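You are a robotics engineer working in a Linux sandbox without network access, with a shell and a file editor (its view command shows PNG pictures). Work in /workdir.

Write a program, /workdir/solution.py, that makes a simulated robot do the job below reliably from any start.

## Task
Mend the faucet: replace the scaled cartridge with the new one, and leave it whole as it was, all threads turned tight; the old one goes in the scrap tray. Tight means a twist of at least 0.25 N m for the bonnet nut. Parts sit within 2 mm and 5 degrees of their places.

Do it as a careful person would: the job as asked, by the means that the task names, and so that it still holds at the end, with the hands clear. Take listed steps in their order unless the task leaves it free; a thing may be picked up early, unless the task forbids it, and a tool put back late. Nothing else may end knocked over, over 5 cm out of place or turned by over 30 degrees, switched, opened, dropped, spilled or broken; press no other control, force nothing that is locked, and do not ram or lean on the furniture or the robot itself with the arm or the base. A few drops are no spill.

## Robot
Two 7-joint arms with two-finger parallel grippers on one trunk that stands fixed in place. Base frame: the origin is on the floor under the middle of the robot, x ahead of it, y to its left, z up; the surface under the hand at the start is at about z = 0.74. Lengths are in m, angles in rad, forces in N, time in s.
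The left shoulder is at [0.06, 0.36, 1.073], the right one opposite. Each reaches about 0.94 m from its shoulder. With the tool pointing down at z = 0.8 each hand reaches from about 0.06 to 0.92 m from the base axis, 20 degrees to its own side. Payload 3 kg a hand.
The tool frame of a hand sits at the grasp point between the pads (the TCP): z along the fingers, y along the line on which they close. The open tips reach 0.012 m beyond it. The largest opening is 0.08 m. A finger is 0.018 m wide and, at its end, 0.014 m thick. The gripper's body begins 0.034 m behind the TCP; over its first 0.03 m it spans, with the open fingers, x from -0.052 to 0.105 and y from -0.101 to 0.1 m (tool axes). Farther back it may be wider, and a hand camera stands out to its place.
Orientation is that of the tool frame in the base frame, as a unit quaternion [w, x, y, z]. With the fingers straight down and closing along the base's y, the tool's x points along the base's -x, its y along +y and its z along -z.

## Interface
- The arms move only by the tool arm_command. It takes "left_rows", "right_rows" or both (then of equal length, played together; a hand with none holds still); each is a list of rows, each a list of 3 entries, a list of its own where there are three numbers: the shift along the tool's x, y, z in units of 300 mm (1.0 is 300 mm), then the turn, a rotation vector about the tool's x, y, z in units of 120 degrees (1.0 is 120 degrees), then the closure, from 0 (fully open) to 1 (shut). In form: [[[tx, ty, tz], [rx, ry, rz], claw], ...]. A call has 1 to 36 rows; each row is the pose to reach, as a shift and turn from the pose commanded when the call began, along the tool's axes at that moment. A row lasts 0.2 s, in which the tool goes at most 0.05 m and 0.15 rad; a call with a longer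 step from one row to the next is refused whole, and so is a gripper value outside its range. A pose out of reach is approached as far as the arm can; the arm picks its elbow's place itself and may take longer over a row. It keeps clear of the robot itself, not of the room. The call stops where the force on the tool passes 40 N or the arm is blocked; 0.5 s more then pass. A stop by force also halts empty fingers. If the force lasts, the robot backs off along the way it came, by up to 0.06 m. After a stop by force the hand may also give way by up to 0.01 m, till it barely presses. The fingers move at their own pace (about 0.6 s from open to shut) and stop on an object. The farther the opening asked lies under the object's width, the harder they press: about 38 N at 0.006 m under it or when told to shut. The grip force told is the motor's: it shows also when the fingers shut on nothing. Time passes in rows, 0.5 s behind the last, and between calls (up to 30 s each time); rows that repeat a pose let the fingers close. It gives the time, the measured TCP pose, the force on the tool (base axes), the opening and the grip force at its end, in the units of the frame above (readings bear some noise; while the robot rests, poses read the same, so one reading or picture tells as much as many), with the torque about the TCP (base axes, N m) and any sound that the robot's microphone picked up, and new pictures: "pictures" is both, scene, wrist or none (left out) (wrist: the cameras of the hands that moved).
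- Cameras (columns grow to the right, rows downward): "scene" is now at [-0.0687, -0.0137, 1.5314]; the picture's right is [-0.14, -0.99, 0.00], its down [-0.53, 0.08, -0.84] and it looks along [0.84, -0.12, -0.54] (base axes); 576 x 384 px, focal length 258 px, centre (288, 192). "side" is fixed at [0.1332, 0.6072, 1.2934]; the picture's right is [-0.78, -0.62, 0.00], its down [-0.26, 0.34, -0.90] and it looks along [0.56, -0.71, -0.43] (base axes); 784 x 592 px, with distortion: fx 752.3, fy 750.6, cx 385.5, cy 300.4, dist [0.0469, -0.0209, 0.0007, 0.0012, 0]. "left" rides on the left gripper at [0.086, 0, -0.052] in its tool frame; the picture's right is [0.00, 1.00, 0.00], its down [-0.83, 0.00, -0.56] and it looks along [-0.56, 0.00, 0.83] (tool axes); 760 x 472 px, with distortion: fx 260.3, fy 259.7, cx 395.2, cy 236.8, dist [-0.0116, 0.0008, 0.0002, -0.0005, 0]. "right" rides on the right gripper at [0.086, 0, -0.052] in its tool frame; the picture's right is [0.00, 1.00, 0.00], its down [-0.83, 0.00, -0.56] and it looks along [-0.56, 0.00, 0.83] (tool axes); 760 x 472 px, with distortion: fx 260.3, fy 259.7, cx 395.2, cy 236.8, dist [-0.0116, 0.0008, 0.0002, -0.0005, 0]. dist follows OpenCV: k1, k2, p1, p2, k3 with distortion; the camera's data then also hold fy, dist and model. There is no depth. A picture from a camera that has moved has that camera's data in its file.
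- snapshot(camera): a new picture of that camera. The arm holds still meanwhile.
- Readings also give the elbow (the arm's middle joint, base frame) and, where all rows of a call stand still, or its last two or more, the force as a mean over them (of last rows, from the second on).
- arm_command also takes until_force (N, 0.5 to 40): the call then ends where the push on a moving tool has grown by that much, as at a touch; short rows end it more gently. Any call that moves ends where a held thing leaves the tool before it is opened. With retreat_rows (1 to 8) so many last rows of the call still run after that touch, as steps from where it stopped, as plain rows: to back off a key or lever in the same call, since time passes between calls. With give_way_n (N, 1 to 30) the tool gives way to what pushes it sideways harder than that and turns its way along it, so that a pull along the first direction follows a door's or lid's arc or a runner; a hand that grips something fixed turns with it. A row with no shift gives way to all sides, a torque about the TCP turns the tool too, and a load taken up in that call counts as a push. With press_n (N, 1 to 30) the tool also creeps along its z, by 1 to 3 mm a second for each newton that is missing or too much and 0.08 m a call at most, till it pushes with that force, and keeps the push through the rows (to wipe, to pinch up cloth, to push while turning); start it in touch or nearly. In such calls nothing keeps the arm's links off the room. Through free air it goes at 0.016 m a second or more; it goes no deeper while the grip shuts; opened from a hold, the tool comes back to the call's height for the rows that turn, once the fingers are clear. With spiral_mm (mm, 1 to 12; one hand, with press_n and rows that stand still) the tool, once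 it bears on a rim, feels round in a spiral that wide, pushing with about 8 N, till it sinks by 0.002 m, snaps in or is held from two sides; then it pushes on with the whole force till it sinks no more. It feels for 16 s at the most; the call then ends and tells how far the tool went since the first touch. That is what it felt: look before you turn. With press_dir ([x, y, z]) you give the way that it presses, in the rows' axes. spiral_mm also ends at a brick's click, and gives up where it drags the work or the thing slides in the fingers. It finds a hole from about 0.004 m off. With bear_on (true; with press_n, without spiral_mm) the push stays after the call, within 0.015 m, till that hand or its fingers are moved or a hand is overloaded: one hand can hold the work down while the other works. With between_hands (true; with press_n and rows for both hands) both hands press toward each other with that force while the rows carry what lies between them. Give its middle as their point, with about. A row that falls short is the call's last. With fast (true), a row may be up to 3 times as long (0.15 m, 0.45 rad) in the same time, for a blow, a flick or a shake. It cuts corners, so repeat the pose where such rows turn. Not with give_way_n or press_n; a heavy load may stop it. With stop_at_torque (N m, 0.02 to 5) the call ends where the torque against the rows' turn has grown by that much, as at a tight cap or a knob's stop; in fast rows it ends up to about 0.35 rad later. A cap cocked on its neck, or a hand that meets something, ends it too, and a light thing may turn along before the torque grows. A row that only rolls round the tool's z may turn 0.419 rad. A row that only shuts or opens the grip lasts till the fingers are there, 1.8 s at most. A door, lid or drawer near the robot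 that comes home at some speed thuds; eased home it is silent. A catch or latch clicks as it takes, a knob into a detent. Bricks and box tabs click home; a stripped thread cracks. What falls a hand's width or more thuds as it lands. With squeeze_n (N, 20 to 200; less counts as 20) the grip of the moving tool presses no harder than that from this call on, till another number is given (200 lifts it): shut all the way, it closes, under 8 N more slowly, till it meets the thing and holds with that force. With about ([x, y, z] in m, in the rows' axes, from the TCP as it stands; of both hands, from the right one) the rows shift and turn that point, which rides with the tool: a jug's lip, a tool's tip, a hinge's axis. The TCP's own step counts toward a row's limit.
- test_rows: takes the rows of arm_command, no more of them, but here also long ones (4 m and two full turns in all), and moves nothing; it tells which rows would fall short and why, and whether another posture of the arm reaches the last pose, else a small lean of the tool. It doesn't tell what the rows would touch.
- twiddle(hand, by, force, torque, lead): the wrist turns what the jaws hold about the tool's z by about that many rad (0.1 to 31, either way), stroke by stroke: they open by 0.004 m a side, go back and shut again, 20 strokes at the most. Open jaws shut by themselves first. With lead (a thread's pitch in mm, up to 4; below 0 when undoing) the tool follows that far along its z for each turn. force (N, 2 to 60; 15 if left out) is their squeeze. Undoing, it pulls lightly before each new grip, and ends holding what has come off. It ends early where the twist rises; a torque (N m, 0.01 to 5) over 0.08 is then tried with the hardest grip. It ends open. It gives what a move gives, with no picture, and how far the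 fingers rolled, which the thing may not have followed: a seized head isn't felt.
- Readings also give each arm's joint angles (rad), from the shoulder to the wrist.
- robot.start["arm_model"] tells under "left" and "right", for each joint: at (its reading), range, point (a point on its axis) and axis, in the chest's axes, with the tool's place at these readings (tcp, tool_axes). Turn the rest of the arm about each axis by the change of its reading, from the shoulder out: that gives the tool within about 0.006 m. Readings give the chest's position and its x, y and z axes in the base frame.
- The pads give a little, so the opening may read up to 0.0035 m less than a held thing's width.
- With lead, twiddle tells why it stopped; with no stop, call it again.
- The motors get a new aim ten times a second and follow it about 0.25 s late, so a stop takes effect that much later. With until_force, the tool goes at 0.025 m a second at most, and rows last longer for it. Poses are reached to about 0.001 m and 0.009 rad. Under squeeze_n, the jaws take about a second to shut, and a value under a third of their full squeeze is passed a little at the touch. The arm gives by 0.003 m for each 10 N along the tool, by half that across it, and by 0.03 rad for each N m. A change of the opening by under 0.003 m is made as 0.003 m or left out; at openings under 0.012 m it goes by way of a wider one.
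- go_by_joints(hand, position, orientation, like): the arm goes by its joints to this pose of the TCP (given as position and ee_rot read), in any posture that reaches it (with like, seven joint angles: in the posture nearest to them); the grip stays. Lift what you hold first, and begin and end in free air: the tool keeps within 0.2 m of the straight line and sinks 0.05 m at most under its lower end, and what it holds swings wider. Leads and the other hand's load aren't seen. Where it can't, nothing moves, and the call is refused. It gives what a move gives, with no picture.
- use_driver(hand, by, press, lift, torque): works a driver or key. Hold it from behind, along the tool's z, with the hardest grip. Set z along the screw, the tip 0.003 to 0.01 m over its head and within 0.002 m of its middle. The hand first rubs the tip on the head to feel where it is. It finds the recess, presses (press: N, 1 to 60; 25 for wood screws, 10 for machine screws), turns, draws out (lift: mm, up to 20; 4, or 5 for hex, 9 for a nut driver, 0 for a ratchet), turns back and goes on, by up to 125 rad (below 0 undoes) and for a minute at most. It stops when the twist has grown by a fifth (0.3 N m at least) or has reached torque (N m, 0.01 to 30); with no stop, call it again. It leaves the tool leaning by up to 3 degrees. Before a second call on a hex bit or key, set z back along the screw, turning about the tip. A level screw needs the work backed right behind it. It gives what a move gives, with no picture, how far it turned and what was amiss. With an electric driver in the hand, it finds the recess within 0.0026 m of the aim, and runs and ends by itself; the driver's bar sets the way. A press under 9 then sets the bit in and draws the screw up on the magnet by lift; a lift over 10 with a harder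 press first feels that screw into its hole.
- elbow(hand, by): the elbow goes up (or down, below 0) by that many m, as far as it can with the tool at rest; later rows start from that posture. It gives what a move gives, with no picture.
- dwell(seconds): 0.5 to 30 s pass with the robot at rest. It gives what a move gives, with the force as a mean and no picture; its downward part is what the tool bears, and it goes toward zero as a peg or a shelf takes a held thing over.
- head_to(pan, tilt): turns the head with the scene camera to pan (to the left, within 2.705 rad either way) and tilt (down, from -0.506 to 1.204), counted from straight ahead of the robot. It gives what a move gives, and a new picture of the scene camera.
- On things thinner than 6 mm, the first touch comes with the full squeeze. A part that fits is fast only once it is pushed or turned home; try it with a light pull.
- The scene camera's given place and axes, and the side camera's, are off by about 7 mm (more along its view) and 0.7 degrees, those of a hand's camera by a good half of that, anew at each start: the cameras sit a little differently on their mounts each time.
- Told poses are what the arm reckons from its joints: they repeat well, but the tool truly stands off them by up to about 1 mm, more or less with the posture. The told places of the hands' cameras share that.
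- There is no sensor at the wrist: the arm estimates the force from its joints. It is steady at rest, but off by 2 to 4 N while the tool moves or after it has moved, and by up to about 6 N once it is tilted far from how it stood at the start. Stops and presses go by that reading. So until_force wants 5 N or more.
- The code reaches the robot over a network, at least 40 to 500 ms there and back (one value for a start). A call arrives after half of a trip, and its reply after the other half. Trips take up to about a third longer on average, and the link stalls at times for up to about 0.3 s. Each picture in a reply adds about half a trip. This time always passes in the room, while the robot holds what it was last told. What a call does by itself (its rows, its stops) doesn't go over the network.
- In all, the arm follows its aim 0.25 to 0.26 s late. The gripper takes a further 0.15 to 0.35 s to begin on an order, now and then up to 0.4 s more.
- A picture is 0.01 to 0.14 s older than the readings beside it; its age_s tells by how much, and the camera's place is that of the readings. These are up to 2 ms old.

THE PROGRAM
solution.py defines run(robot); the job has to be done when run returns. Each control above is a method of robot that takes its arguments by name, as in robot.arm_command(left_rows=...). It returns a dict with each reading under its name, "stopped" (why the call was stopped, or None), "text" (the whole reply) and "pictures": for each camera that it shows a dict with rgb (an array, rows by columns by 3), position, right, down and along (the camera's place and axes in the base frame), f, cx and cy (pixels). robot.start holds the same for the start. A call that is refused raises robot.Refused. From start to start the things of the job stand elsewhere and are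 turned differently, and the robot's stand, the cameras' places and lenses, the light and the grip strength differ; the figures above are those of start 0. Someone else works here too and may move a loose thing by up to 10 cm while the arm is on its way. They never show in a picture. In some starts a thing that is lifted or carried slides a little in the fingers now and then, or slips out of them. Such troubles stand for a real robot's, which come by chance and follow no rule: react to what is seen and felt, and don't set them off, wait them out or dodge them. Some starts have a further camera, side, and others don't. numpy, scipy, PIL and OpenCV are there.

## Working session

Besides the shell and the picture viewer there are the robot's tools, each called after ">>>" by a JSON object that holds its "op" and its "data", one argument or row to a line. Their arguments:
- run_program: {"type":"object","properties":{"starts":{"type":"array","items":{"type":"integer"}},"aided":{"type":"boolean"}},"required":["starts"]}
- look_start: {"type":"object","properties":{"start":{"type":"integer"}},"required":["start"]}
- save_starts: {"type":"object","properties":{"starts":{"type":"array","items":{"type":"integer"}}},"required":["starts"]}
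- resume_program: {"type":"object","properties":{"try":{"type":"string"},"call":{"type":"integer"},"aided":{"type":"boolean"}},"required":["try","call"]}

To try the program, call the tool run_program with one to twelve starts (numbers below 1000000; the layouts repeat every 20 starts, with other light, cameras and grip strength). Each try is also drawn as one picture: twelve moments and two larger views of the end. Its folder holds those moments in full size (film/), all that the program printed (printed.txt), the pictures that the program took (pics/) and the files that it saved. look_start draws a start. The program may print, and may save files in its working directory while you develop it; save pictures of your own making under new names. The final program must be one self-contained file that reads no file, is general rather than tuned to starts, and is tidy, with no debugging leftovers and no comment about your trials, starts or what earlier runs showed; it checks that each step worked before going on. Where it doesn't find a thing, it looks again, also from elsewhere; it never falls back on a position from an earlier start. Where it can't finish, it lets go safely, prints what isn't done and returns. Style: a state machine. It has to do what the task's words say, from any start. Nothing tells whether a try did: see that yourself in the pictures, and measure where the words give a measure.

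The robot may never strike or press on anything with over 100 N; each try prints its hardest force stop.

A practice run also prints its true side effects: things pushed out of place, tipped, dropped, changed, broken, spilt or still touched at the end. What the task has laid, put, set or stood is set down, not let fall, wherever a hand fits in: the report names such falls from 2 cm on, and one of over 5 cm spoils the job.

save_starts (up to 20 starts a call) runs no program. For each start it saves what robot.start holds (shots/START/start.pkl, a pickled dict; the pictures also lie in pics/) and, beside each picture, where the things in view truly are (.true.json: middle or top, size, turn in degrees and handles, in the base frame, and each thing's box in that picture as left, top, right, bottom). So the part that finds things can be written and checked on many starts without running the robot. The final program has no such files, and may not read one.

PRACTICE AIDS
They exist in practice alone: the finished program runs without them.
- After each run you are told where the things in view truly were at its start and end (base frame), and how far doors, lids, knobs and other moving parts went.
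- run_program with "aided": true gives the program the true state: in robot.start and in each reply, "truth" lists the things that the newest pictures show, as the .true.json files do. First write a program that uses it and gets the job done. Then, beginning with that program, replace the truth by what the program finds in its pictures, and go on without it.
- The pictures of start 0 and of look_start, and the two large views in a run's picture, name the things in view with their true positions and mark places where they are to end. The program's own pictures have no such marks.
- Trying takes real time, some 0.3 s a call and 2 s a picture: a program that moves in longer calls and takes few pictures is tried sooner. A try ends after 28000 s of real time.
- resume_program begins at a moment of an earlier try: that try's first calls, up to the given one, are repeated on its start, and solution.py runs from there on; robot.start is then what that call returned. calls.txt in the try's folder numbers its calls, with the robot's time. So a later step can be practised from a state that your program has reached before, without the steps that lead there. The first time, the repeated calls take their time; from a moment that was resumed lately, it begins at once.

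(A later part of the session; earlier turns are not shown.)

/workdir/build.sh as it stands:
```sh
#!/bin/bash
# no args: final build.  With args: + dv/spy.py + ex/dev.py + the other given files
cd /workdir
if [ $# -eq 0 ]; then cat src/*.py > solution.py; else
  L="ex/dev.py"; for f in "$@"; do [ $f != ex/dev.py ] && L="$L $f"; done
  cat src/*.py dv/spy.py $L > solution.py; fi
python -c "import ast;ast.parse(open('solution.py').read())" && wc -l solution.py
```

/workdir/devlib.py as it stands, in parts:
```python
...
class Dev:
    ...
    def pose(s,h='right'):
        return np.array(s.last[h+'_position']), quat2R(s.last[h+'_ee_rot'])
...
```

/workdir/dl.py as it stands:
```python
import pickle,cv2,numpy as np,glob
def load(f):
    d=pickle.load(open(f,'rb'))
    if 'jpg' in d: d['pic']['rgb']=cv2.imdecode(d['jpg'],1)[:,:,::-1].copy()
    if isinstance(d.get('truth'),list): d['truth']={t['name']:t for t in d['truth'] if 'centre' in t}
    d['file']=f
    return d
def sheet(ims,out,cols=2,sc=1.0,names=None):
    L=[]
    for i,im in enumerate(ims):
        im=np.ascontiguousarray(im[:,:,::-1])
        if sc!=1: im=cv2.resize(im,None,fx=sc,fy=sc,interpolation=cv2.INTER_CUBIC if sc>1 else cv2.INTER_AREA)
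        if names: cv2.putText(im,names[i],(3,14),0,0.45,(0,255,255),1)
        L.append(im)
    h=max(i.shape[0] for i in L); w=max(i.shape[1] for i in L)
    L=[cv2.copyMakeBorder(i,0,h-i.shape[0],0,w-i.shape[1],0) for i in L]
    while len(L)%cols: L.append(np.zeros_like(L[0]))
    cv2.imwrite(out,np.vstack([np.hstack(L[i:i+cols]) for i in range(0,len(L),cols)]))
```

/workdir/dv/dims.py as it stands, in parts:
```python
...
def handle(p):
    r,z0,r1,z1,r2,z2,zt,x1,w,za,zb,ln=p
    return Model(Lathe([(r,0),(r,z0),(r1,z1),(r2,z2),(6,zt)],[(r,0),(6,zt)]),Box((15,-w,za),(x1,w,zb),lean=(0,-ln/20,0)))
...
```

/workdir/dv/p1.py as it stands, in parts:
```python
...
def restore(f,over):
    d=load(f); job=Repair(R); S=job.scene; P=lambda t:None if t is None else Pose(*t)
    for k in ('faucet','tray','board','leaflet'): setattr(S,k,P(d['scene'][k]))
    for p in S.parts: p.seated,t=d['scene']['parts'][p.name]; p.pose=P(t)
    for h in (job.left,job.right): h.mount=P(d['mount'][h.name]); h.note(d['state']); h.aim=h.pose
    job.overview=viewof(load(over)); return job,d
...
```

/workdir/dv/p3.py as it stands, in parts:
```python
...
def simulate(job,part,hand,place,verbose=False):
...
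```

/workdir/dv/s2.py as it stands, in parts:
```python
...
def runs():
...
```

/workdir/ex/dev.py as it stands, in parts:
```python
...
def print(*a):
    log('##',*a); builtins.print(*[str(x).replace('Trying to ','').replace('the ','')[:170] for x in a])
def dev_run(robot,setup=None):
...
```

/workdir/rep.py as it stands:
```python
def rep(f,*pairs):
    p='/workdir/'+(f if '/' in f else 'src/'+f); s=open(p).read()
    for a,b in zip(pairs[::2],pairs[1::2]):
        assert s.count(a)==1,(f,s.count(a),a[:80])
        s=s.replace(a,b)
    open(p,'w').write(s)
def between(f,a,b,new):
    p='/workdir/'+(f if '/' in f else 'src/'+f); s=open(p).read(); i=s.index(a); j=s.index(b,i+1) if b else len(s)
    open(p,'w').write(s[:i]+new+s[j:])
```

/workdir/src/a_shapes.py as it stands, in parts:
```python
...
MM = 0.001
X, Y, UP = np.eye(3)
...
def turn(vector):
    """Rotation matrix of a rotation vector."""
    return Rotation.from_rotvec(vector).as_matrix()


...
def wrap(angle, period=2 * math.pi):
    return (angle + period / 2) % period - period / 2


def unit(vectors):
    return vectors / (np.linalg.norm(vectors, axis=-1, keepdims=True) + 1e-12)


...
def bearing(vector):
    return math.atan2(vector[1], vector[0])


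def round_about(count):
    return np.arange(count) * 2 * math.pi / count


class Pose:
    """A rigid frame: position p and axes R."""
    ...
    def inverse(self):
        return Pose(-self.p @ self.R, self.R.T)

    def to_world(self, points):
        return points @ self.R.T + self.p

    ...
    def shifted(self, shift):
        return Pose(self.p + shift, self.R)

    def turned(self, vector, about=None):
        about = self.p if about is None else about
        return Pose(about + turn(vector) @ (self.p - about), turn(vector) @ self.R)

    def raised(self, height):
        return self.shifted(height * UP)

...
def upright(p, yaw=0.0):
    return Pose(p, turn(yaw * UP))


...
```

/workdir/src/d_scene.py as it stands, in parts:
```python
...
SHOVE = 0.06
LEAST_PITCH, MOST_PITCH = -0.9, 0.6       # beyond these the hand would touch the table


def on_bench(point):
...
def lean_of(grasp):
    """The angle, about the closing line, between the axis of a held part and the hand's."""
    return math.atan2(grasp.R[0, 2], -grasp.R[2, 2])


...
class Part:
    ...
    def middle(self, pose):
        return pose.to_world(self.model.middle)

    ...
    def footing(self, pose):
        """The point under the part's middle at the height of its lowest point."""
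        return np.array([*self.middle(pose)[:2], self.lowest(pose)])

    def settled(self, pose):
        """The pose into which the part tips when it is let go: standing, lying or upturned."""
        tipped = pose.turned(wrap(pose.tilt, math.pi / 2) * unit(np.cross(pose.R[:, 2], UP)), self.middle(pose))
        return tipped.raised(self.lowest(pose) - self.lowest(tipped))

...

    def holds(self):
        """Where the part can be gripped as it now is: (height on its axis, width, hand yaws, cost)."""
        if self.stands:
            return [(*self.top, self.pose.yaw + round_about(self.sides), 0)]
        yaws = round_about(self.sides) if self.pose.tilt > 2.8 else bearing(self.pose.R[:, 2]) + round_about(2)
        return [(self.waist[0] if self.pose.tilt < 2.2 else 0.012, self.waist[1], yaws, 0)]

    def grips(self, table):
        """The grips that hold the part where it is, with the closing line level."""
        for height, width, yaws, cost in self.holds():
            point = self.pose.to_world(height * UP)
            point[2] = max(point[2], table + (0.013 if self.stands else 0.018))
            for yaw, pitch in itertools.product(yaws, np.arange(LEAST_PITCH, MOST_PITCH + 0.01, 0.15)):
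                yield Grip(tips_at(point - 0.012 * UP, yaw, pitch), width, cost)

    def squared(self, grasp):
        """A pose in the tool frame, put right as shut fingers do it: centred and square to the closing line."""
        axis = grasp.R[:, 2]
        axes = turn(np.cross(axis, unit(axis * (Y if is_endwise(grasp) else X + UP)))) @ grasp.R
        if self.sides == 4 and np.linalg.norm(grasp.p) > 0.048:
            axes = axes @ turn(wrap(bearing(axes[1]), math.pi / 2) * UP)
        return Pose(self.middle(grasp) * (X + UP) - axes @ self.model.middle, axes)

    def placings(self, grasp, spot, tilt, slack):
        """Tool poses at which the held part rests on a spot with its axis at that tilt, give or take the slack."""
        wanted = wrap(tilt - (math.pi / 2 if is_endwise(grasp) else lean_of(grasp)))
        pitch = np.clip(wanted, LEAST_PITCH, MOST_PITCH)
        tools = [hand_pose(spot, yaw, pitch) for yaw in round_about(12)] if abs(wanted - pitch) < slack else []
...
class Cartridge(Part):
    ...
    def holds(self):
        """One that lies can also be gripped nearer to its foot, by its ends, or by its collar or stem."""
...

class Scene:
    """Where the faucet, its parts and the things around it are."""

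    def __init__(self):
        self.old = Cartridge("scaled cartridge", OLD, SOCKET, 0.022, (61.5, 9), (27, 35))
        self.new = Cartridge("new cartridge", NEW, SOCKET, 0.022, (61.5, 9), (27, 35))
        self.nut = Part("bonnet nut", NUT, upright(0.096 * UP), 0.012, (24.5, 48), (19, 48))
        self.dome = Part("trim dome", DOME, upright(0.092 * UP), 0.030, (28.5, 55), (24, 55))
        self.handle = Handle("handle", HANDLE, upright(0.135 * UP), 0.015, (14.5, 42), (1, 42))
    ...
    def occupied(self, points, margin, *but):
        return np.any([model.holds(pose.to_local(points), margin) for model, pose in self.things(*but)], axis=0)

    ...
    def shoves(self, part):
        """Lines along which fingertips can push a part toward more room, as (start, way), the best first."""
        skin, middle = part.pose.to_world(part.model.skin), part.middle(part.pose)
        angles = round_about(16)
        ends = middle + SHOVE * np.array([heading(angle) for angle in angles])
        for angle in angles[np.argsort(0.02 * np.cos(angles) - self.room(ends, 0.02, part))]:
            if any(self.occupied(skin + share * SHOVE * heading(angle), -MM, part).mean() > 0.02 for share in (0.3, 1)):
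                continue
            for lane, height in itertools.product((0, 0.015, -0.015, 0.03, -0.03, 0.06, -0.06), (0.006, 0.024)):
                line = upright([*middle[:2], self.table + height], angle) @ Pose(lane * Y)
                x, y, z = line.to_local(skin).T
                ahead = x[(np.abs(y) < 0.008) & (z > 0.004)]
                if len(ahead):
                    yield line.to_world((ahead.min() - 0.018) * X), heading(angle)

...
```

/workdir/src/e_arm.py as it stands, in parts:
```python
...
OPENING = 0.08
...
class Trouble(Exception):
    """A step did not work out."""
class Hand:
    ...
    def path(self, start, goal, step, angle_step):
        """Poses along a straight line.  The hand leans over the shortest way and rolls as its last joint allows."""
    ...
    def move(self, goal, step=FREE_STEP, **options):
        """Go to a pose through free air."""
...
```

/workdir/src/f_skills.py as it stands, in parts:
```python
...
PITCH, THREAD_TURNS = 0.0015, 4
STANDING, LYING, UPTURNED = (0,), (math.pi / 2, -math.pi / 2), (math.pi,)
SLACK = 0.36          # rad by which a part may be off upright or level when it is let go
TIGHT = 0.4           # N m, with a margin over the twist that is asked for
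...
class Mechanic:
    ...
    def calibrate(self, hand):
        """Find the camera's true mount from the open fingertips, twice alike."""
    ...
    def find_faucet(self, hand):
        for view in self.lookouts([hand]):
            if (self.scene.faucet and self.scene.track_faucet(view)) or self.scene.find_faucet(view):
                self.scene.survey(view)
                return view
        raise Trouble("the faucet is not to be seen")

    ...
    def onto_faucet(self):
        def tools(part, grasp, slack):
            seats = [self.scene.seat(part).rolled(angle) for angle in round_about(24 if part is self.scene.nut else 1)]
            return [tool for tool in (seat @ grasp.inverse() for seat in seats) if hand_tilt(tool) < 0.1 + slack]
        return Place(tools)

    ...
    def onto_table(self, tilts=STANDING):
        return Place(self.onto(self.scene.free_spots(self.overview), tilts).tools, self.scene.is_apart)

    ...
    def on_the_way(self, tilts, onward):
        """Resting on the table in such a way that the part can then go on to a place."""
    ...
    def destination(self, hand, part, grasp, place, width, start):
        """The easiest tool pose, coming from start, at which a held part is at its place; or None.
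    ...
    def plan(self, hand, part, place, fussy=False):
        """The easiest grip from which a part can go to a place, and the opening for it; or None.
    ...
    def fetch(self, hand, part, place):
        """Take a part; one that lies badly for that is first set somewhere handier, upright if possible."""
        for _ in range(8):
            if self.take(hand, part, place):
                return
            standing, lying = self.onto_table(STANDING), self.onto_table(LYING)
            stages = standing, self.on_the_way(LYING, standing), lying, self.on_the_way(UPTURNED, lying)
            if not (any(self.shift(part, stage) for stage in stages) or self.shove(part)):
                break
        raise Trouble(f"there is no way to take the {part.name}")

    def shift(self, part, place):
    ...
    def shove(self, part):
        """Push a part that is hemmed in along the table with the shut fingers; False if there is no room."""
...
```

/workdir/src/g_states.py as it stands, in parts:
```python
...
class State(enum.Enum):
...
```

```bash
cd /workdir && tail -n 75 runs/054_start217/calls.txt | cut -c1-150; ls ex; cat ex/drop.py; cat dv/lib.py | head -40
```

```text
307 610.8 s snapshot
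308 612.5 s arm_command
309 614.1 s arm_command
310 616.3 s arm_command
311 616.5 s snapshot
312 617.8 s arm_command
313 619.9 s arm_command
314 621.8 s arm_command
315 622.0 s snapshot
316 624.0 s arm_command
317 624.9 s arm_command
318 628.5 s arm_command
319 628.7 s snapshot
320 630.3 s arm_command
321 633.8 s arm_command
322 634.1 s snapshot
323 635.6 s arm_command
324 639.5 s arm_command
325 639.8 s snapshot
326 643.1 s arm_command
327 645.9 s arm_command
328 648.6 s arm_command
329 651.4 s arm_command
330 653.4 s arm_command
331 654.7 s arm_command
332 655.9 s arm_command
333 657.0 s arm_command
334 657.2 s snapshot
335 660.4 s arm_command
336 664.4 s arm_command
337 664.6 s snapshot
338 666.7 s arm_command
339 668.2 s arm_command
340 670.6 s arm_command
341 670.8 s snapshot
342 672.2 s arm_command
343 674.3 s arm_command
344 676.5 s arm_command
345 678.0 s arm_command
346 679.4 s arm_command
347 680.8 s arm_command
348 681.9 s arm_command
349 683.9 s arm_command
350 690.6 s dwell
351 691.7 s arm_command
352 691.9 s snapshot
353 693.8 s arm_command
354 695.3 s arm_command
355 697.5 s arm_command
356 697.8 s snapshot
357 699.2 s arm_command
358 701.5 s arm_command
359 703.4 s arm_command
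360 703.6 s snapshot
361 705.5 s arm_command
362 707.1 s arm_command
363 708.6 s arm_command
364 710.0 s arm_command
365 711.1 s arm_command
366 713.1 s arm_command
367 719.9 s dwell
368 723.2 s arm_command
369 723.5 s snapshot
370 737.8 s arm_command
371 738.1 s snapshot
372 741.0 s arm_command
373 741.2 s snapshot
374 756.1 s dwell
375 763.1 s dwell
376 770.0 s dwell
377 777.0 s dwell
378 784.0 s dwell
379 785.2 s arm_command
380 789.0 s arm_command
381 789.9 s arm_command
base.py
dev.py
drop.py
e1.py
e10.py
e11.py
e12.py
e13.py
e14.py
e15.py
e2.py
e3.py
e4.py
e5.py
e6.py
e7.py
e8.py
e9.py
f1.py
near.py
pop1.py
pop2.py
t1.py
t2.py
def run(robot):
    def setup(job, spy):
        seed = int(1e6 * robot.start['pictures']['right']['rgb'].mean()) % 2**31
        arm_drops(job, spy, lambda p: 0.35, seed, most=3)
    dev_run(robot, setup)
import sys; sys.path.insert(0,'/workdir')
from dl import *
import os,time,json
for f in sorted(glob.glob('/workdir/src/[a-d]_*.py')): exec(compile(open(f).read(),f,'exec'))
np.set_printoptions(precision=2,suppress=True,linewidth=170)
def q2R(q): return Rotation.from_quat([q[1],q[2],q[3],q[0]]).as_matrix()
TN={'faucet handle':'handle','trim dome':'dome','bonnet nut':'nut','new cartridge':'new','scaled cartridge':'old'}
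def true_pose(t):
    c=np.array(t['centre']); a=math.radians(t['yaw']); n=t['name']; c[2]=t['foot_top_z'][0]
    if 'handle' in n: a+=math.pi; c-=0.0265*heading(a)
    if 'old faucet' in n: a+=math.pi; c-=0.0495*heading(a)
    if 'cartridge' in n: a-=math.pi/2; c-=0.0013*heading(a)
    return upright(c,a)
def draw(v,items,sc=4,pad=12,flip=True,box=None):
    rgb=v.rgb; U=[v.outline(m,pose)[1] for m,pose in items]
    A=np.vstack(U+[np.zeros((0,2))]) 
    if len(A)<3: box=(0,0,760,472)
    else: x0,y0=np.maximum(A.min(0)-pad,0).astype(int); x1,y1=np.minimum(A.max(0)+pad,[rgb.shape[1],rgb.shape[0]]).astype(int)
    if box: x0,y0,x1,y1=box
    if sc>20: sc=sc/max(x1-x0,y1-y0)
    im=cv2.resize((255*(rgb[y0:y1,x0:x1]/255)**0.7).astype(np.uint8),None,fx=sc,fy=sc,interpolation=cv2.INTER_CUBIC)
    for u,c in zip(U,[(255,0,255),(0,255,255),(255,0,0),(0,255,0),(255,255,0)]*4):
        for p in (u-[x0,y0]+.5)*sc-.5: cv2.circle(im,(int(round(p[0])),int(round(p[1]))),1 if sc>1.5 else 0,c,-1)
    return im[::-1,::-1] if flip else im
def tool_of(s,h): return Pose(s[h+'_position'],q2R(s[h+'_ee_rot']))
def startview(n,h='right'):
    s=pickle.load(open(f'shots/{n}/start.pkl','rb')); pic=s['pictures'][h]; T=tool_of(s,h)
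    m,M=calibrate(pic,T.inverse()@told_pose(pic)); truth={}
    for f in glob.glob(f'shots/{n}/pics/*.true.json'):
        truth.update({t['name']:t for t in json.load(open(f))['things'] if 'centre' in t})
    return View(pic,T@M,[(gripper(80),T)]),truth,m
```

```bash
cd /workdir && cat > ex/res_handle.py <<'EOF'
def run(robot):
    def setup(job, spy):
        S = job.scene
        def first():
            for h in (job.left, job.right):
                h.closure = 1 - h.width / OPENING
                h.move(h.aim.raised(max(0, 1.08 - h.aim.p[2])))
                job.calibrate(h)
            S.old.seated = False; S.new.seated = True; S.handle.seated = False; S.is_part_missing = True
            job.overview = job.find_faucet(job.right)
            S.old.pose = None; S.handle.pose = None
            return State.PRESS_HANDLE
        job.actions[State.SURVEY] = first
    dev_run(robot, setup)
EOF
./build.sh ex/res_handle.py
```

```text
2034 solution.py
```

>>> {"op": "resume_program", "data": {
  "try": "054_start217",
  "call": 381,
  "aided": true
}}

```text
start 217: the program ran to its end; ended at 801 s after 10 calls; force stops 0; side effects: none; picture: runs/056_start217/film.png
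truly, at the start (base frame, m): new cartridge middle [0.646, -0.259, 0.785], turned -40.0 degrees; trim dome middle [0.632, -0.049, 0.852], turned -90.0 degrees; faucet handle middle [0.632, -0.023, 0.891], turned -90.0 degrees; scrap tray top [0.623, 0.272, 0.744], turned -106.0 degrees; scrap tray middle [0.623, 0.272, 0.755], turned -106.0 degrees; faucet parts board middle [0.661, -0.277, 0.746], turned -90.0 degrees; old faucet middle [0.632, 0.0, 0.797], turned -90.0 degrees
truly, at the end (base frame, m): new cartridge middle [0.631, -0.049, 0.858], turned -91.0 degrees; trim dome middle [0.632, -0.049, 0.852], turned -91.0 degrees; faucet handle middle [0.526, -0.169, 0.76], turned 118.0 degrees; scaled cartridge middle [0.628, 0.278, 0.777], turned -90.0 degrees; scrap tray top [0.624, 0.272, 0.744], turned -106.0 degrees; scrap tray middle [0.624, 0.272, 0.755], turned -106.0 degrees; faucet parts board middle [0.661, -0.277, 0.746], turned -90.0 degrees
^^^^^^^^^^^^^^^^^
  File "solution.py", line 1308, in route
    if is_open(start, end):
       ~~~~~~~^^^^^^^^^^^^
  File "solution.py", line 1303, in is_open
    return all(map(is_clear, hand.path(start, end, 0.015, 0.1)))
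  File "solution.py", line 1300, in is_clear
    return self.scene.is_free(pose.to_world(skin), 0.012, floor=0.05 if far else 0.0)
           ~~~~~~~~~~~~~~~~~~^^^^^^^^^^^^^^^^^^^^^^^^^^^^^^^^^^^^^^^^^^^^^^^^^^^^^^^^
  File "solution.py", line 802, in is_free
    if self.is_part_missing and PERCH.holds(self.faucet.to_local(points), margin).any():
                                            ^^^^^^^^^^^^^^^^^^^^
AttributeError: 'NoneType' object has no attribute 'to_local'

[t 801 calls 10 pics 4 cpu 2]
```

```bash
cd /workdir && sed -i 's/; S.is_part_missing = True//' ex/res_handle.py && cat ex/res_handle.py && ./build.sh ex/res_handle.py
```

```text
def run(robot):
    def setup(job, spy):
        S = job.scene
        def first():
            for h in (job.left, job.right):
                h.closure = 1 - h.width / OPENING
                h.move(h.aim.raised(max(0, 1.08 - h.aim.p[2])))
                job.calibrate(h)
            S.old.seated = False; S.new.seated = True; S.handle.seated = False
            job.overview = job.find_faucet(job.right)
            S.old.pose = None; S.handle.pose = None
            return State.PRESS_HANDLE
        job.actions[State.SURVEY] = first
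    dev_run(robot, setup)
2034 solution.py
```

>>> {"op": "resume_program", "data": {
  "try": "054_start217",
  "call": 381,
  "aided": true
}}

```text
start 217: the program ran to its end; ended at 1171 s after 158 calls; force stops 0; side effects: none; picture: runs/057_start217/film.png
truly, at the start (base frame, m): new cartridge middle [0.646, -0.259, 0.785], turned -40.0 degrees; trim dome middle [0.632, -0.049, 0.852], turned -90.0 degrees; faucet handle middle [0.632, -0.023, 0.891], turned -90.0 degrees; scrap tray top [0.623, 0.272, 0.744], turned -106.0 degrees; scrap tray middle [0.623, 0.272, 0.755], turned -106.0 degrees; faucet parts board middle [0.661, -0.277, 0.746], turned -90.0 degrees; old faucet middle [0.632, 0.0, 0.797], turned -90.0 degrees
truly, at the end (base frame, m): new cartridge middle [0.631, -0.049, 0.858], turned -91.0 degrees; trim dome middle [0.632, -0.049, 0.852], turned -91.0 degrees; faucet handle middle [0.631, -0.023, 0.891], turned -88.0 degrees; scaled cartridge middle [0.628, 0.278, 0.777], turned -90.0 degrees; scrap tray top [0.624, 0.272, 0.744], turned -106.0 degrees
The faucet is mended.
[t 1170 calls 158 pics 44 cpu 124]
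```

```bash
cd /workdir && grep -v '^   c' runs/057_start217/log.txt | cut -c1-190 | head -90
```

```text
  mount left [91.0 1.1 -56.2] 2
  mount right [85.7 3.0 -55.2] 2
  FIND faucet True [631.6 -49.4 738.4] yaw 91 tilt 0 ERR [-0.4 0.1 -1.6] yaw 0.6 tilt 0.0 true 0 3.7s
  survey tray [620.7 269.6 738.3] yaw 74 tilt 0 board None leaflet [826.1 -165.1 738.4] yaw -2 tilt 0
== PRESS_HANDLE t 806.5
  faucet True m 0.66 [631.5 -49.3 738.4] yaw 91 tilt 0 ERR [-0.5 0.2 -1.6] yaw 0.5 tilt 0.0 true 0
  survey tray [621.0 270.7 738.3] yaw 74 tilt 0 board None leaflet [826.1 -166.1 738.4] yaw -2 tilt 0
  candidates handle ['[511.9 -144.6 765.1] yaw -61 tilt 169', '[649.7 -144.6 762.3] yaw -176 tilt 88', '[620.2 -51.8 875.8] yaw 31 tilt 27', '[747.2 -179.2 762.2] yaw -168 tilt 91'] 12.2s
  refine handle r 0.53 [512.4 -144.1 765.1] yaw -63 tilt 165 ERR mid [-11.1 21.7 -10.0] tilt 165 true 167
  refine handle r 0.53 [512.4 -144.1 765.0] yaw -63 tilt 165 ERR mid [-11.1 21.7 -10.0] tilt 165 true 167
  refine handle r 0.53 [512.4 -144.1 765.0] yaw -63 tilt 164 ERR mid [-11.0 21.7 -10.1] tilt 164 true 167
  refine handle r 0.36 [520.8 -141.3 759.1] yaw -44 tilt 84 ERR mid [-15.8 16.4 0.7] tilt 84 true 167
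  refine handle r 0.51 [514.2 -142.8 764.6] yaw -60 tilt 164 ERR mid [-11.1 21.9 -10.4] tilt 164 true 167
  refine handle r 0.52 [512.4 -144.1 765.0] yaw -63 tilt 165 ERR mid [-11.0 21.7 -10.1] tilt 165 true 167
  refine handle r 0.52 [516.5 -143.4 742.5] yaw -62 tilt 14 ERR mid [-12.0 22.8 -2.4] tilt 14 true 167
  examine handle [512.4 -144.1 765.1] yaw -63 tilt 165 ERR mid [-11.1 21.7 -10.0] tilt 165 true 167 6.4s
  plan right handle None 0.0s
  plan right handle None 0.0s
  plan left handle None 0.0s
  plan right handle None 0.0s
  plan left handle None 0.0s
  plan right handle None 0.0s
  plan left handle None 0.0s
  plan right handle None 0.0s
  plan left handle None 0.0s
## shove handle True 0s
  faucet True m 0.66 [631.4 -48.9 738.4] yaw 91 tilt 0 ERR [-0.6 0.6 -1.6] yaw 0.6 tilt 0.0 true 0
  survey tray [620.3 270.5 738.3] yaw 74 tilt 0 board None leaflet [825.4 -164.3 738.4] yaw -2 tilt 0
  candidates handle ['[452.1 -157.2 767.3] yaw -33 tilt 152', '[833.1 -28.1 763.5] yaw -2 tilt 90', '[747.9 -184.1 762.7] yaw -165 tilt 93', '[613.3 -53.2 874.5] yaw 32 tilt 18'] 20.7s
  refine handle r 0.53 [453.9 -156.7 765.0] yaw -38 tilt 165 ERR mid [-20.2 11.3 -3.1] tilt 165 true 177
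  refine handle r 0.58 [454.5 -156.9 762.4] yaw -32 tilt 175 ERR mid [-21.1 13.4 -6.2] tilt 175 true 177
  refine handle r 0.50 [456.7 -156.9 741.9] yaw -43 tilt 6 ERR mid [-22.1 14.1 4.5] tilt 6 true 177
  refine handle r 0.58 [454.5 -156.9 762.3] yaw -31 tilt 174 ERR mid [-21.1 13.4 -6.3] tilt 174 true 177
  refine handle r 0.55 [455.1 -155.8 763.3] yaw -30 tilt 171 ERR mid [-21.7 12.7 -5.1] tilt 171 true 177
  refine handle r 0.52 [454.9 -156.0 763.7] yaw -28 tilt 170 ERR mid [-22.1 12.3 -4.6] tilt 170 true 177
  refine handle r 0.40 [457.9 -149.3 760.0] yaw -21 tilt 92 ERR mid [-24.8 7.1 6.4] tilt 92 true 177
  examine handle [454.5 -156.9 762.3] yaw -31 tilt 174 ERR mid [-21.1 13.4 -6.3] tilt 174 true 177 7.9s
  plan right handle None 0.0s
  plan right handle None 0.0s
  plan left handle None 0.0s
  plan right handle ('[454.6 -156.9 763.8] yaw 59 tilt 52', np.float64(0.066)) 0.2s
  refine handle r 0.71 [454.5 -158.0 765.5] yaw -33 tilt 171 ERR mid [-20.2 12.1 -2.9] tilt 171 true 177
  plan right handle None 0.0s
  plan left handle None 0.0s
  plan right handle None 0.0s
  plan left handle None 0.0s
  plan right handle None 0.0s
  plan left handle None 0.0s
## shove handle True 0s
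  faucet True m 0.67 [631.2 -48.7 738.4] yaw 91 tilt 0 ERR [-0.8 0.8 -1.6] yaw 0.7 tilt 0.0 true 0
  survey tray [619.7 270.9 738.3] yaw 74 tilt 0 board None leaflet [825.4 -179.4 738.3] yaw -2 tilt 0
  candidates handle ['[389.7 -158.6 738.2] yaw -30 tilt 2', '[516.0 -189.7 760.5] yaw -98 tilt 84', '[619.5 -51.5 875.2] yaw 31 tilt 25', '[747.2 -195.1 762.6] yaw 179 tilt 91'] 18.1s
  refine handle r 0.50 [393.7 -158.2 741.4] yaw -41 tilt 6 ERR mid [-22.8 13.7 4.0] tilt 6 true 177
  refine handle r 0.58 [391.9 -158.4 762.2] yaw -31 tilt 175 ERR mid [-21.8 13.0 -6.4] tilt 175 true 177
  refine handle r 0.58 [391.9 -158.4 762.0] yaw -31 tilt 174 ERR mid [-21.7 13.1 -6.5] tilt 174 true 177
  refine handle r 0.49 [393.8 -158.6 741.6] yaw -42 tilt 6 ERR mid [-22.9 13.7 4.1] tilt 6 true 177
  refine handle r 0.57 [392.4 -157.4 763.3] yaw -30 tilt 172 ERR mid [-22.3 12.5 -5.2] tilt 172 true 177
  refine handle r 0.58 [391.8 -158.4 762.2] yaw -31 tilt 175 ERR mid [-21.8 12.9 -6.4] tilt 175 true 177
  refine handle r 0.49 [393.0 -156.8 741.9] yaw -35 tilt 10 ERR mid [-22.3 12.5 4.3] tilt 10 true 177
  examine handle [391.8 -158.4 762.2] yaw -31 tilt 175 ERR mid [-21.8 12.9 -6.4] tilt 175 true 177 8.4s
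  plan right handle None 0.0s
  plan right handle None 0.0s
  plan left handle None 0.0s
  plan right handle ('[391.9 -158.4 764.1] yaw 59 tilt 43', np.float64(0.066)) 0.2s
  refine handle r 0.73 [390.9 -158.9 765.5] yaw -33 tilt 172 ERR mid [-21.8 13.2 -2.9] tilt 172 true 177
  plan right handle ('[391.0 -158.9 767.0] yaw 57 tilt 52', np.float64(0.066)) 0.0s
  refine handle r 0.70 [391.6 -159.0 765.5] yaw -33 tilt 171 ERR mid [-20.9 12.9 -2.9] tilt 171 true 177
  plan right handle ('[391.8 -159.0 767.0] yaw 57 tilt 52', np.float64(0.066)) 0.0s
  refine handle r 0.57 [390.8 -159.1 766.0] yaw -33 tilt 169 ERR mid [-21.1 13.0 -2.3] tilt 169 true 176
  held handle m 0.72 [-9.1 -0.0 8.1] lean -121.2 shift [-7.2 -0.0 5.1] rot 1 ERR mid [-21.5 15.3 -11.2] tilt 173 true 176
  held handle m 0.69 [-9.3 0.0 8.3] lean -120.8 shift [-0.2 0.0 0.2] rot 1 ERR mid [-22.7 -16.8 -1.3] tilt 90 true 95
  held handle m 0.71 [-9.3 -0.0 8.3] lean -120.8 shift [-0.0 -0.0 -0.1] rot 0 ERR mid [-22.7 -17.0 -1.6] tilt 90 true 94
  refine handle r 0.58 [444.8 -34.7 759.4] yaw 59 tilt 91 ERR mid [-15.7 -19.8 3.1] tilt 91 true 90
  plan right handle None 0.1s
  plan right handle None 0.1s
  plan left handle ('[443.9 -34.2 761.5] yaw -31 tilt 17', np.float64(0.066)) 0.1s
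  refine handle r 0.58 [446.7 -38.0 760.1] yaw 59 tilt 92 ERR mid [-13.7 -23.0 3.6] tilt 92 true 90
  plan left handle ('[445.8 -37.5 762.2] yaw -31 tilt 17', np.float64(0.066)) 0.1s
  refine handle r 0.46 [446.3 -37.6 760.8] yaw 59 tilt 92 ERR mid [-14.2 -22.7 4.3] tilt 92 true 90
  held handle m 0.65 [-1.2 0.0 2.1] lean 73.8 shift [-0.8 0.0 0.4] rot 1 ERR mid [-13.3 -23.1 4.1] tilt 91 true 90
  held handle m 0.65 [-1.7 -0.0 2.3] lean 73.8 shift [-0.5 -0.0 0.1] rot 0 ERR mid [3.2 -25.7 0.9] tilt 22 true 21
  held handle m 0.62 [-3.6 0.0 5.6] lean 70.6 shift [-1.9 0.0 3.4] rot 3 ERR mid [3.1 -26.3 -1.8] tilt 19 true 21
  refine handle r 0.73 [424.3 -142.7 737.5] yaw 129 tilt 0 ERR [-0.0 -0.5 -2.5] yaw -0.2 tilt 0.0 true 0
  plan right handle ('[424.3 -142.7 752.0] yaw 129 tilt 0', np.float64(0.066)) 0.1s
  refine handle r 0.63 [425.5 -142.4 739.5] yaw 130 tilt 0 ERR [1.2 -0.2 -0.5] yaw 1.2 tilt 0.0 true 0
  plan right handle ('[425.5 -142.4 754.0] yaw 130 tilt 0', np.float64(0.066)) 0.1s
  refine handle r 0.61 [425.9 -142.4 740.1] yaw 131 tilt 0 ERR [1.5 -0.2 0.1] yaw 1.6 tilt 0.0 true 0
  held handle m 0.70 [-2.1 -0.0 14.8] lean -0.2 shift [-1.7 -0.0 0.0] rot 1 ERR [-0.2 0.9 0.1] yaw 2.0 tilt 0.2 true 0
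  held handle m 0.65 [-2.1 -0.0 14.8] lean -0.5 shift [-0.1 0.0 0.0] rot 4 ERR [0.0 0.5 -0.1] yaw -1.9 tilt 0.7 true 0
  faucet True m 0.65 [632.9 -48.9 738.9] yaw 90 tilt 0 ERR [0.9 0.6 -1.1] yaw 0.3 tilt 0.0 true 0
```

```bash
cd /workdir && ls runs/054_start217/pics | tail -12; cat runs/054_start217/pics/$(ls runs/054_start217/pics | grep json | tail -1); cat dl.py; cat dv/show.py
```

```text
391_right.json
391_right.png
395_right.json
395_right.png
399_right.json
399_right.png
409_right.json
409_right.png
411_right.json
411_right.png
413_right.json
413_right.png
{"position": [0.4646, -0.2279, 0.9233], "right": [-0.8628, 0.5056, 0.0018], "down": [0.4207, 0.7158, 0.5573], "along": [0.2804, 0.4815, -0.8303], "f": 260.3, "cx": 395.2, "cy": 236.8, "fy": 259.7, "dist": [-0.0116, 0.0008, 0.0002, -0.0005, 0], "model": "radial", "age_s": 0.098}import pickle,cv2,numpy as np,glob
def load(f):
    d=pickle.load(open(f,'rb'))
    if 'jpg' in d: d['pic']['rgb']=cv2.imdecode(d['jpg'],1)[:,:,::-1].copy()
    if isinstance(d.get('truth'),list): d['truth']={t['name']:t for t in d['truth'] if 'centre' in t}
    d['file']=f
    return d
def sheet(ims,out,cols=2,sc=1.0,names=None):
    L=[]
    for i,im in enumerate(ims):
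        im=np.ascontiguousarray(im[:,:,::-1])
        if sc!=1: im=cv2.resize(im,None,fx=sc,fy=sc,interpolation=cv2.INTER_CUBIC if sc>1 else cv2.INTER_AREA)
        if names: cv2.putText(im,names[i],(3,14),0,0.45,(0,255,255),1)
        L.append(im)
    h=max(i.shape[0] for i in L); w=max(i.shape[1] for i in L)
    L=[cv2.copyMakeBorder(i,0,h-i.shape[0],0,w-i.shape[1],0) for i in L]
    while len(L)%cols: L.append(np.zeros_like(L[0]))
    cv2.imwrite(out,np.vstack([np.hstack(L[i:i+cols]) for i in range(0,len(L),cols)]))
# show.py run out n n n ... : sheet of the saved pictures (cropped round the fingers with -c)
import sys; sys.path.insert(0,'/workdir')
from dl import *
a=[x for x in sys.argv[1:] if x!='-c']; ims=[];names=[]
for n in a[2:]:
    d=load(glob.glob(f'runs/{a[0]}/{int(n):03d}_*.pkl')[0]); im=d['pic']['rgb']
    ims.append(im[130:430,220:570] if '-c' in sys.argv else im); names.append(n)
sheet(ims,a[1],3 if '-c' in sys.argv else 2,1.2 if '-c' in sys.argv else 0.8,names)
```

```bash
cd /workdir && cp -r src src_bak_053 && ls runs/057_start217/*.pkl | head -12 && ls runs/055_start217/*.pkl | head -8 && cat > dv/r217.py <<'EOF'
import sys; sys.path.insert(0,'/workdir')
from dv.p3 import *
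job,d=restore(sorted(glob.glob('runs/055_start217/*_press_handle.pkl'))[0],glob.glob('runs/055_start217/005_*')[0]); S=job.scene; h=S.handle
print('board',S.board.p,S.board.yaw,'table',S.table)
F=sorted(glob.glob('runs/057_start217/*_press_handle.pkl'))
P=[Pose(*t) for t in (load(f)['scene']['parts']['handle'][1] for f in F[:4]) if t is not None]
p0=P[0]; print(p0.p,math.degrees(p0.tilt))
for extra in (-0.1,-0.05,0,0.05,0.1,0.15):
    h.pose=p0.turned(extra*p0.R[:,1],h.middle(p0)); h.seated=False
    sh=list(S.shoves(h)); t=time.time()
    print(f'tilt {math.degrees(h.pose.tilt):.0f} lever z {h.pose.R[2,0]:.2f} shoves {len(sh)}',simulate(job,h,job.right,job.onto_faucet()),f'{time.time()-t:.0f}s')
EOF
OMP_NUM_THREADS=1 python dv/r217.py
```

```text
runs/057_start217/001_.pkl
runs/057_start217/002_.pkl
runs/057_start217/003_.pkl
runs/057_start217/004_.pkl
runs/057_start217/005_.pkl
runs/057_start217/006_press_handle.pkl
runs/057_start217/007_press_handle.pkl
runs/057_start217/008_press_handle.pkl
runs/057_start217/009_press_handle.pkl
runs/057_start217/010_press_handle.pkl
runs/057_start217/011_press_handle.pkl
runs/057_start217/012_press_handle.pkl
runs/055_start217/001_survey.pkl
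runs/055_start217/002_survey.pkl
runs/055_start217/003_survey.pkl
runs/055_start217/004_survey.pkl
runs/055_start217/005_survey.pkl
runs/055_start217/006_survey.pkl
runs/055_start217/007_survey.pkl
runs/055_start217/008_survey.pkl
board [ 0.66 -0.28  0.74] 1.575942928503303 table 0.7385603814995474
[ 0.51 -0.14  0.77] 168.54588911574797
tilt 174 lever z 0.09 shoves 0 ['Ur', 'Lr', 'Sr'] 2s
tilt 171 lever z 0.14 shoves 16 ['P', 'P', 'P', 'P', 'Ll', 'Sr'] 1s
tilt 169 lever z 0.19 shoves 23 ['P', 'P', 'P', 'P', 'P', 'P', 'P', 'P', 'LOOP'] 1s
tilt 166 lever z 0.24 shoves 70 ['P', 'P', 'P', 'P', 'P', 'P', 'P', 'P', 'LOOP'] 1s
tilt 163 lever z 0.28 shoves 71 ['P', 'P', 'P', 'P', 'P', 'P', 'P', 'P', 'LOOP'] 1s
tilt 160 lever z 0.33 shoves 79 ['P', 'P', 'P', 'P', 'P', 'P', 'P', 'P', 'LOOP'] 1s
```

```bash
cd /workdir && cat rep.py && cat > dv/p5.py <<'EOF'
# upturned handle, propped or mis-measured; near edges of board/block. pose is re-drawn with noise after each move
import sys; sys.path.insert(0,'/workdir')
from dv.p1 import *
pi=math.pi
def upturned(part,c,yaw,raise_):
    p=Pose(R=turn(yaw*UP)@turn(-raise_*Y)@turn(pi*X)); return p.shifted(c-part.footing(p))
def sim(job,part,rng,verbose=False):
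    S=job.scene; out=[]
    for _ in range(8):
        if job.plan(job.right,part,job.onto_faucet()): return out
        standing=job.onto_table(); lying=job.onto_table(LYING); got=None
        for n,pl in zip('SLAU',(standing,job.on_the_way(LYING,standing),lying,job.on_the_way(UPTURNED,lying))):
            for h in (job.right,job.left):
                r=job.plan(h,part,pl)
                if r: got=h; break
            if got: break
        if not got:
            P=part.pose; moves=[]; job.travel=lambda *a,**k:None
            for h in (job.right,job.left): h.creep=lambda p:moves.append(p)
            if not job.shove(part): return out+['FAIL']
            p=P.shifted(SHOVE*unit(moves[1].p-moves[0].p)); out.append('P')
        else:
            T=r[0].tool; g=part.squared(T.inverse()@part.pose); part.pose=None; e=job.destination(got,part,g,pl,r[1],T); p=part.settled(e@g)
            if verbose: print('   ',n,got.name,H(T),'cost',r[0].cost,'->',H(e))
            if n=='S': p=upright(part.footing(p)*[1,1,0]+S.table*UP,p.yaw)
            out.append(n+('' if not r[0].cost else f'{r[0].cost:g}'))
        if p.tilt>2.6: p=upturned(part,part.footing(p)*[1,1,0]+S.table*UP,p.yaw,rng.uniform(0.05,0.19))
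        part.pose=p
    return out+['LOOP']
if __name__=='__main__':
    N=eval(sys.argv[1]); cnt=collections.Counter(); tt=[]; runs=sorted(glob.glob('runs/030_start*'))
    for i in (range(N) if isinstance(N,int) else N):
        rng=np.random.default_rng(i); run=runs[i%len(runs)]
        job,d=restore(sorted(glob.glob(f'{run}/*_pull_dome.pkl'))[0],glob.glob(f'{run}/005_*')[0]); S=job.scene; part=S.handle; part.seated=False; part.pose=None
        want_prop=i%2
        for _ in range(20000):
            c=S.faucet.p+[-0.08,0,0]+rng.normal(0,[0.08,0.11,0]); yaw=rng.uniform(0,7)
            if c[0]<0.33 or c[0]>S.leaflet.p[0]-0.02 or S.occupied(c[None]+0.003*UP,0).any(): continue
            a=next((a for a in np.arange(0.06,0.5,0.02) if not S.occupied(upturned(part,c,yaw,a).to_world(part.model.skin),0).any()),None)
            if a is not None and (a>0.07)==want_prop: break
        a2=a+rng.uniform(-0.04,0.12); part.pose=upturned(part,c+rng.uniform(-2,0.5)*MM*UP,yaw,a2)
        t=time.time(); r=sim(job,part,rng,len(sys.argv)>2); tt.append(time.time()-t); cnt[' '.join(r)]+=1
        if r[-1:] in (['FAIL'],['LOOP']): print(i,run[9:],r,'rel',(c-S.faucet.p)[:2],'x',round(math.degrees(wrap(yaw))),f'raise {a:.2f} seen {a2:.2f} {tt[-1]:.0f}s',flush=True)
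    print(cnt.most_common(),f'mean {np.mean(tt):.1f}s max {max(tt):.0f}s')
EOF
export OMP_NUM_THREADS=1; timeout 550 python dv/p5.py 60
```

```text
def rep(f,*pairs):
    p='/workdir/'+(f if '/' in f else 'src/'+f); s=open(p).read()
    for a,b in zip(pairs[::2],pairs[1::2]):
        assert s.count(a)==1,(f,s.count(a),a[:80])
        s=s.replace(a,b)
    open(p,'w').write(s)
def between(f,a,b,new):
    p='/workdir/'+(f if '/' in f else 'src/'+f); s=open(p).read(); i=s.index(a); j=s.index(b,i+1) if b else len(s)
    open(p,'w').write(s[:i]+new+s[j:])
2 start22 ['FAIL'] rel [0.06 0.13] x 22 raise 0.06 seen 0.06 1s
5 start27 ['FAIL'] rel [-0.02  0.18] x 94 raise 0.44 seen 0.47 6s
21 start27 ['A', 'A', 'A', 'A', 'A', 'A', 'A', 'A', 'LOOP'] rel [-0.08 -0.09] x 45 raise 0.48 seen 0.59 18s
23 start3 ['P', 'U', 'P', 'P', 'P', 'U', 'P', 'U', 'LOOP'] rel [-0.1  -0.04] x 5 raise 0.38 seen 0.47 2s
43 start25 ['P', 'P', 'U', 'U', 'P', 'U', 'P', 'P', 'LOOP'] rel [-0.12 -0.04] x 2 raise 0.34 seen 0.35 1s
[('P L S', 18), ('L S', 14), ('P P L S', 6), ('P P P L S', 6), ('P U L S', 3), ('FAIL', 2), ('P U P L S', 2), ('U U L S', 2), ('A A A A A A A A LOOP', 1), ('P U P P P U P U LOOP', 1), ('U L S', 1), ('P P P U U L S', 1), ('P U P P L S', 1), ('P P U U P U P P LOOP', 1), ('U P L S', 1)] mean 1.5s max 18s
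```

```bash
cd /workdir && python - <<'EOF'
from rep import *
between('d_scene.py','''    def holds(self):
        """One that has fallen over is gripped by its rim''','''class Scene:''','''    def holds(self):
        """One that has fallen over is best gripped by its rim, in line with the lever, to be turned about that."""
        if self.pose.tilt < 0.6:
            skews = (0,) if self.seated else (0, -0.4, 0.4, -0.75, 0.75)
            return [(*self.top, self.pose.yaw + skew + round_about(2), 2 * abs(skew)) for skew in skews]
        height, width = self.waist
        if self.pose.tilt < 2.4:
            return [(height, width, bearing(self.pose.R[:, 2]) + round_about(2), 0)]
        across = self.pose.yaw + round_about(2)
        return [(height, width, across + math.pi / 2, 0), (height - 0.003, width, across + math.pi / 2, 0.5),
                *[(height + 0.004, width, across + skew, 1.5 + abs(skew)) for skew in (0, -0.6, 0.6)]]

    def placings(self, grasp, spot, tilt, slack):
        """Only a grip in line with the lever can lay it on its side.

        From that grip it is stood on its edge, or just over that, and tips onto its base by itself.
        """
        is_in_line = abs(grasp.R[1, 0]) > 0.85
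        if not is_in_line and tilt in LYING:
            return []
        if not is_in_line or tilt not in STANDING:
            return super().placings(grasp, spot, tilt, slack)
        tools = super().placings(grasp, spot, math.copysign(0.3, lean_of(grasp)), slack)
        return [tool.raised(max(0, spot[2] + 0.015 - tool.p[2])) for tool in tools]


''')
rep('d_scene.py','''LEAST_PITCH, MOST_PITCH = -0.9, 0.6       # beyond these the hand would touch the table
''','''LEAST_PITCH, MOST_PITCH = -0.9, 0.6       # beyond these the hand would touch the table
STANDING, LYING, UPTURNED = (0,), (math.pi / 2, -math.pi / 2), (math.pi,)
''','(0.006, 0.024)):','(0.006, 0.015, 0.024)):')
rep('f_skills.py','''STANDING, LYING, UPTURNED = (0,), (math.pi / 2, -math.pi / 2), (math.pi,)
''','','''                break
        raise Trouble(f"there is no way to take the {part.name}")''','''                break
        part.pose = part.pose if part.seated else None
        raise Trouble(f"there is no way to take the {part.name}")''')
EOF
awk 'length>120{print FILENAME": "FNR}' src/*.py; export OMP_NUM_THREADS=1; (timeout 550 python dv/p5.py "range(0,60)" > v/a.txt &  timeout 550 python dv/p5.py "range(60,120)" > v/b.txt; wait); cat v/a.txt v/b.txt; python dv/r217.py
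```

```text
2 start22 ['FAIL'] rel [0.06 0.13] x 22 raise 0.06 seen 0.06 3s
5 start27 ['FAIL'] rel [-0.02  0.18] x 94 raise 0.44 seen 0.47 10s
[('L0.5 S', 22), ('U2.1 L0.5 S', 14), ('U1.5 L0.5 S', 8), ('L S', 6), ('U1.5 L S', 3), ('FAIL', 2), ('P L0.5 S', 2), ('U2.1 L S', 2), ('U0.5 L S', 1)] mean 2.9s max 10s
82 start22 ['P', 'FAIL'] rel [0.06 0.11] x 33 raise 0.06 seen 0.09 7s
[('L0.5 S', 16), ('U2.1 L0.5 S', 16), ('U1.5 L0.5 S', 10), ('L S', 7), ('U1.5 L S', 3), ('U2.1 L S', 3), ('P FAIL', 1), ('P U0.5 L0.5 S', 1), ('P L S', 1), ('U0.5 L0.5 S', 1), ('P U1.5 L0.5 S', 1)] mean 3.1s max 7s
board [ 0.66 -0.28  0.74] 1.575942928503303 table 0.7385603814995474
[ 0.51 -0.14  0.77] 168.54588911574797
tilt 174 lever z 0.09 shoves 0 ['Ur', 'Lr', 'Sr'] 5s
tilt 171 lever z 0.14 shoves 24 ['Ur', 'Lr', 'Sr'] 5s
tilt 169 lever z 0.19 shoves 35 ['Ur', 'Lr', 'Sr'] 4s
tilt 166 lever z 0.24 shoves 114 ['Ur', 'Lr', 'Sr'] 4s
tilt 163 lever z 0.28 shoves 119 ['Ur', 'Lr', 'Sr'] 4s
tilt 160 lever z 0.33 shoves 132 ['Ur', 'Lr', 'Sr'] 4s
```

```bash
cd /workdir && sed -i 's/            S.old.pose = None; S.handle.pose = None/            S.old.pose = None; S.handle.pose = None; S.board = S.board or upright([0.660, -0.277, S.table], 1.576)/' ex/res_handle.py && ./build.sh ex/res_handle.py
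```

```text
2045 solution.py
```

>>> {"op": "resume_program", "data": {
  "try": "054_start217",
  "call": 381,
  "aided": true
}}

```text
start 217: the program ran to its end; ended at 1122 s after 152 calls; force stops 0; side effects: none; picture: runs/058_start217/film.png
truly, at the start (base frame, m): new cartridge middle [0.646, -0.259, 0.785], turned -40.0 degrees; trim dome middle [0.632, -0.049, 0.852], turned -90.0 degrees; faucet handle middle [0.632, -0.023, 0.891], turned -90.0 degrees; scrap tray top [0.623, 0.272, 0.744], turned -106.0 degrees; scrap tray middle [0.623, 0.272, 0.755], turned -106.0 degrees; faucet parts board middle [0.661, -0.277, 0.746], turned -90.0 degrees; old faucet middle [0.632, 0.0, 0.797], turned -90.0 degrees
truly, at the end (base frame, m): new cartridge middle [0.631, -0.049, 0.858], turned -91.0 degrees; trim dome middle [0.632, -0.049, 0.852], turned -91.0 degrees; faucet handle middle [0.632, -0.023, 0.891], turned -89.0 degrees; scaled cartridge middle [0.628, 0.278, 0.777], turned -90.0 degrees; scrap tray top [0.624, 0.272, 0.744], turned -106.0 degrees
The faucet is mended.
[t 1122 calls 152 pics 46 cpu 97]
```

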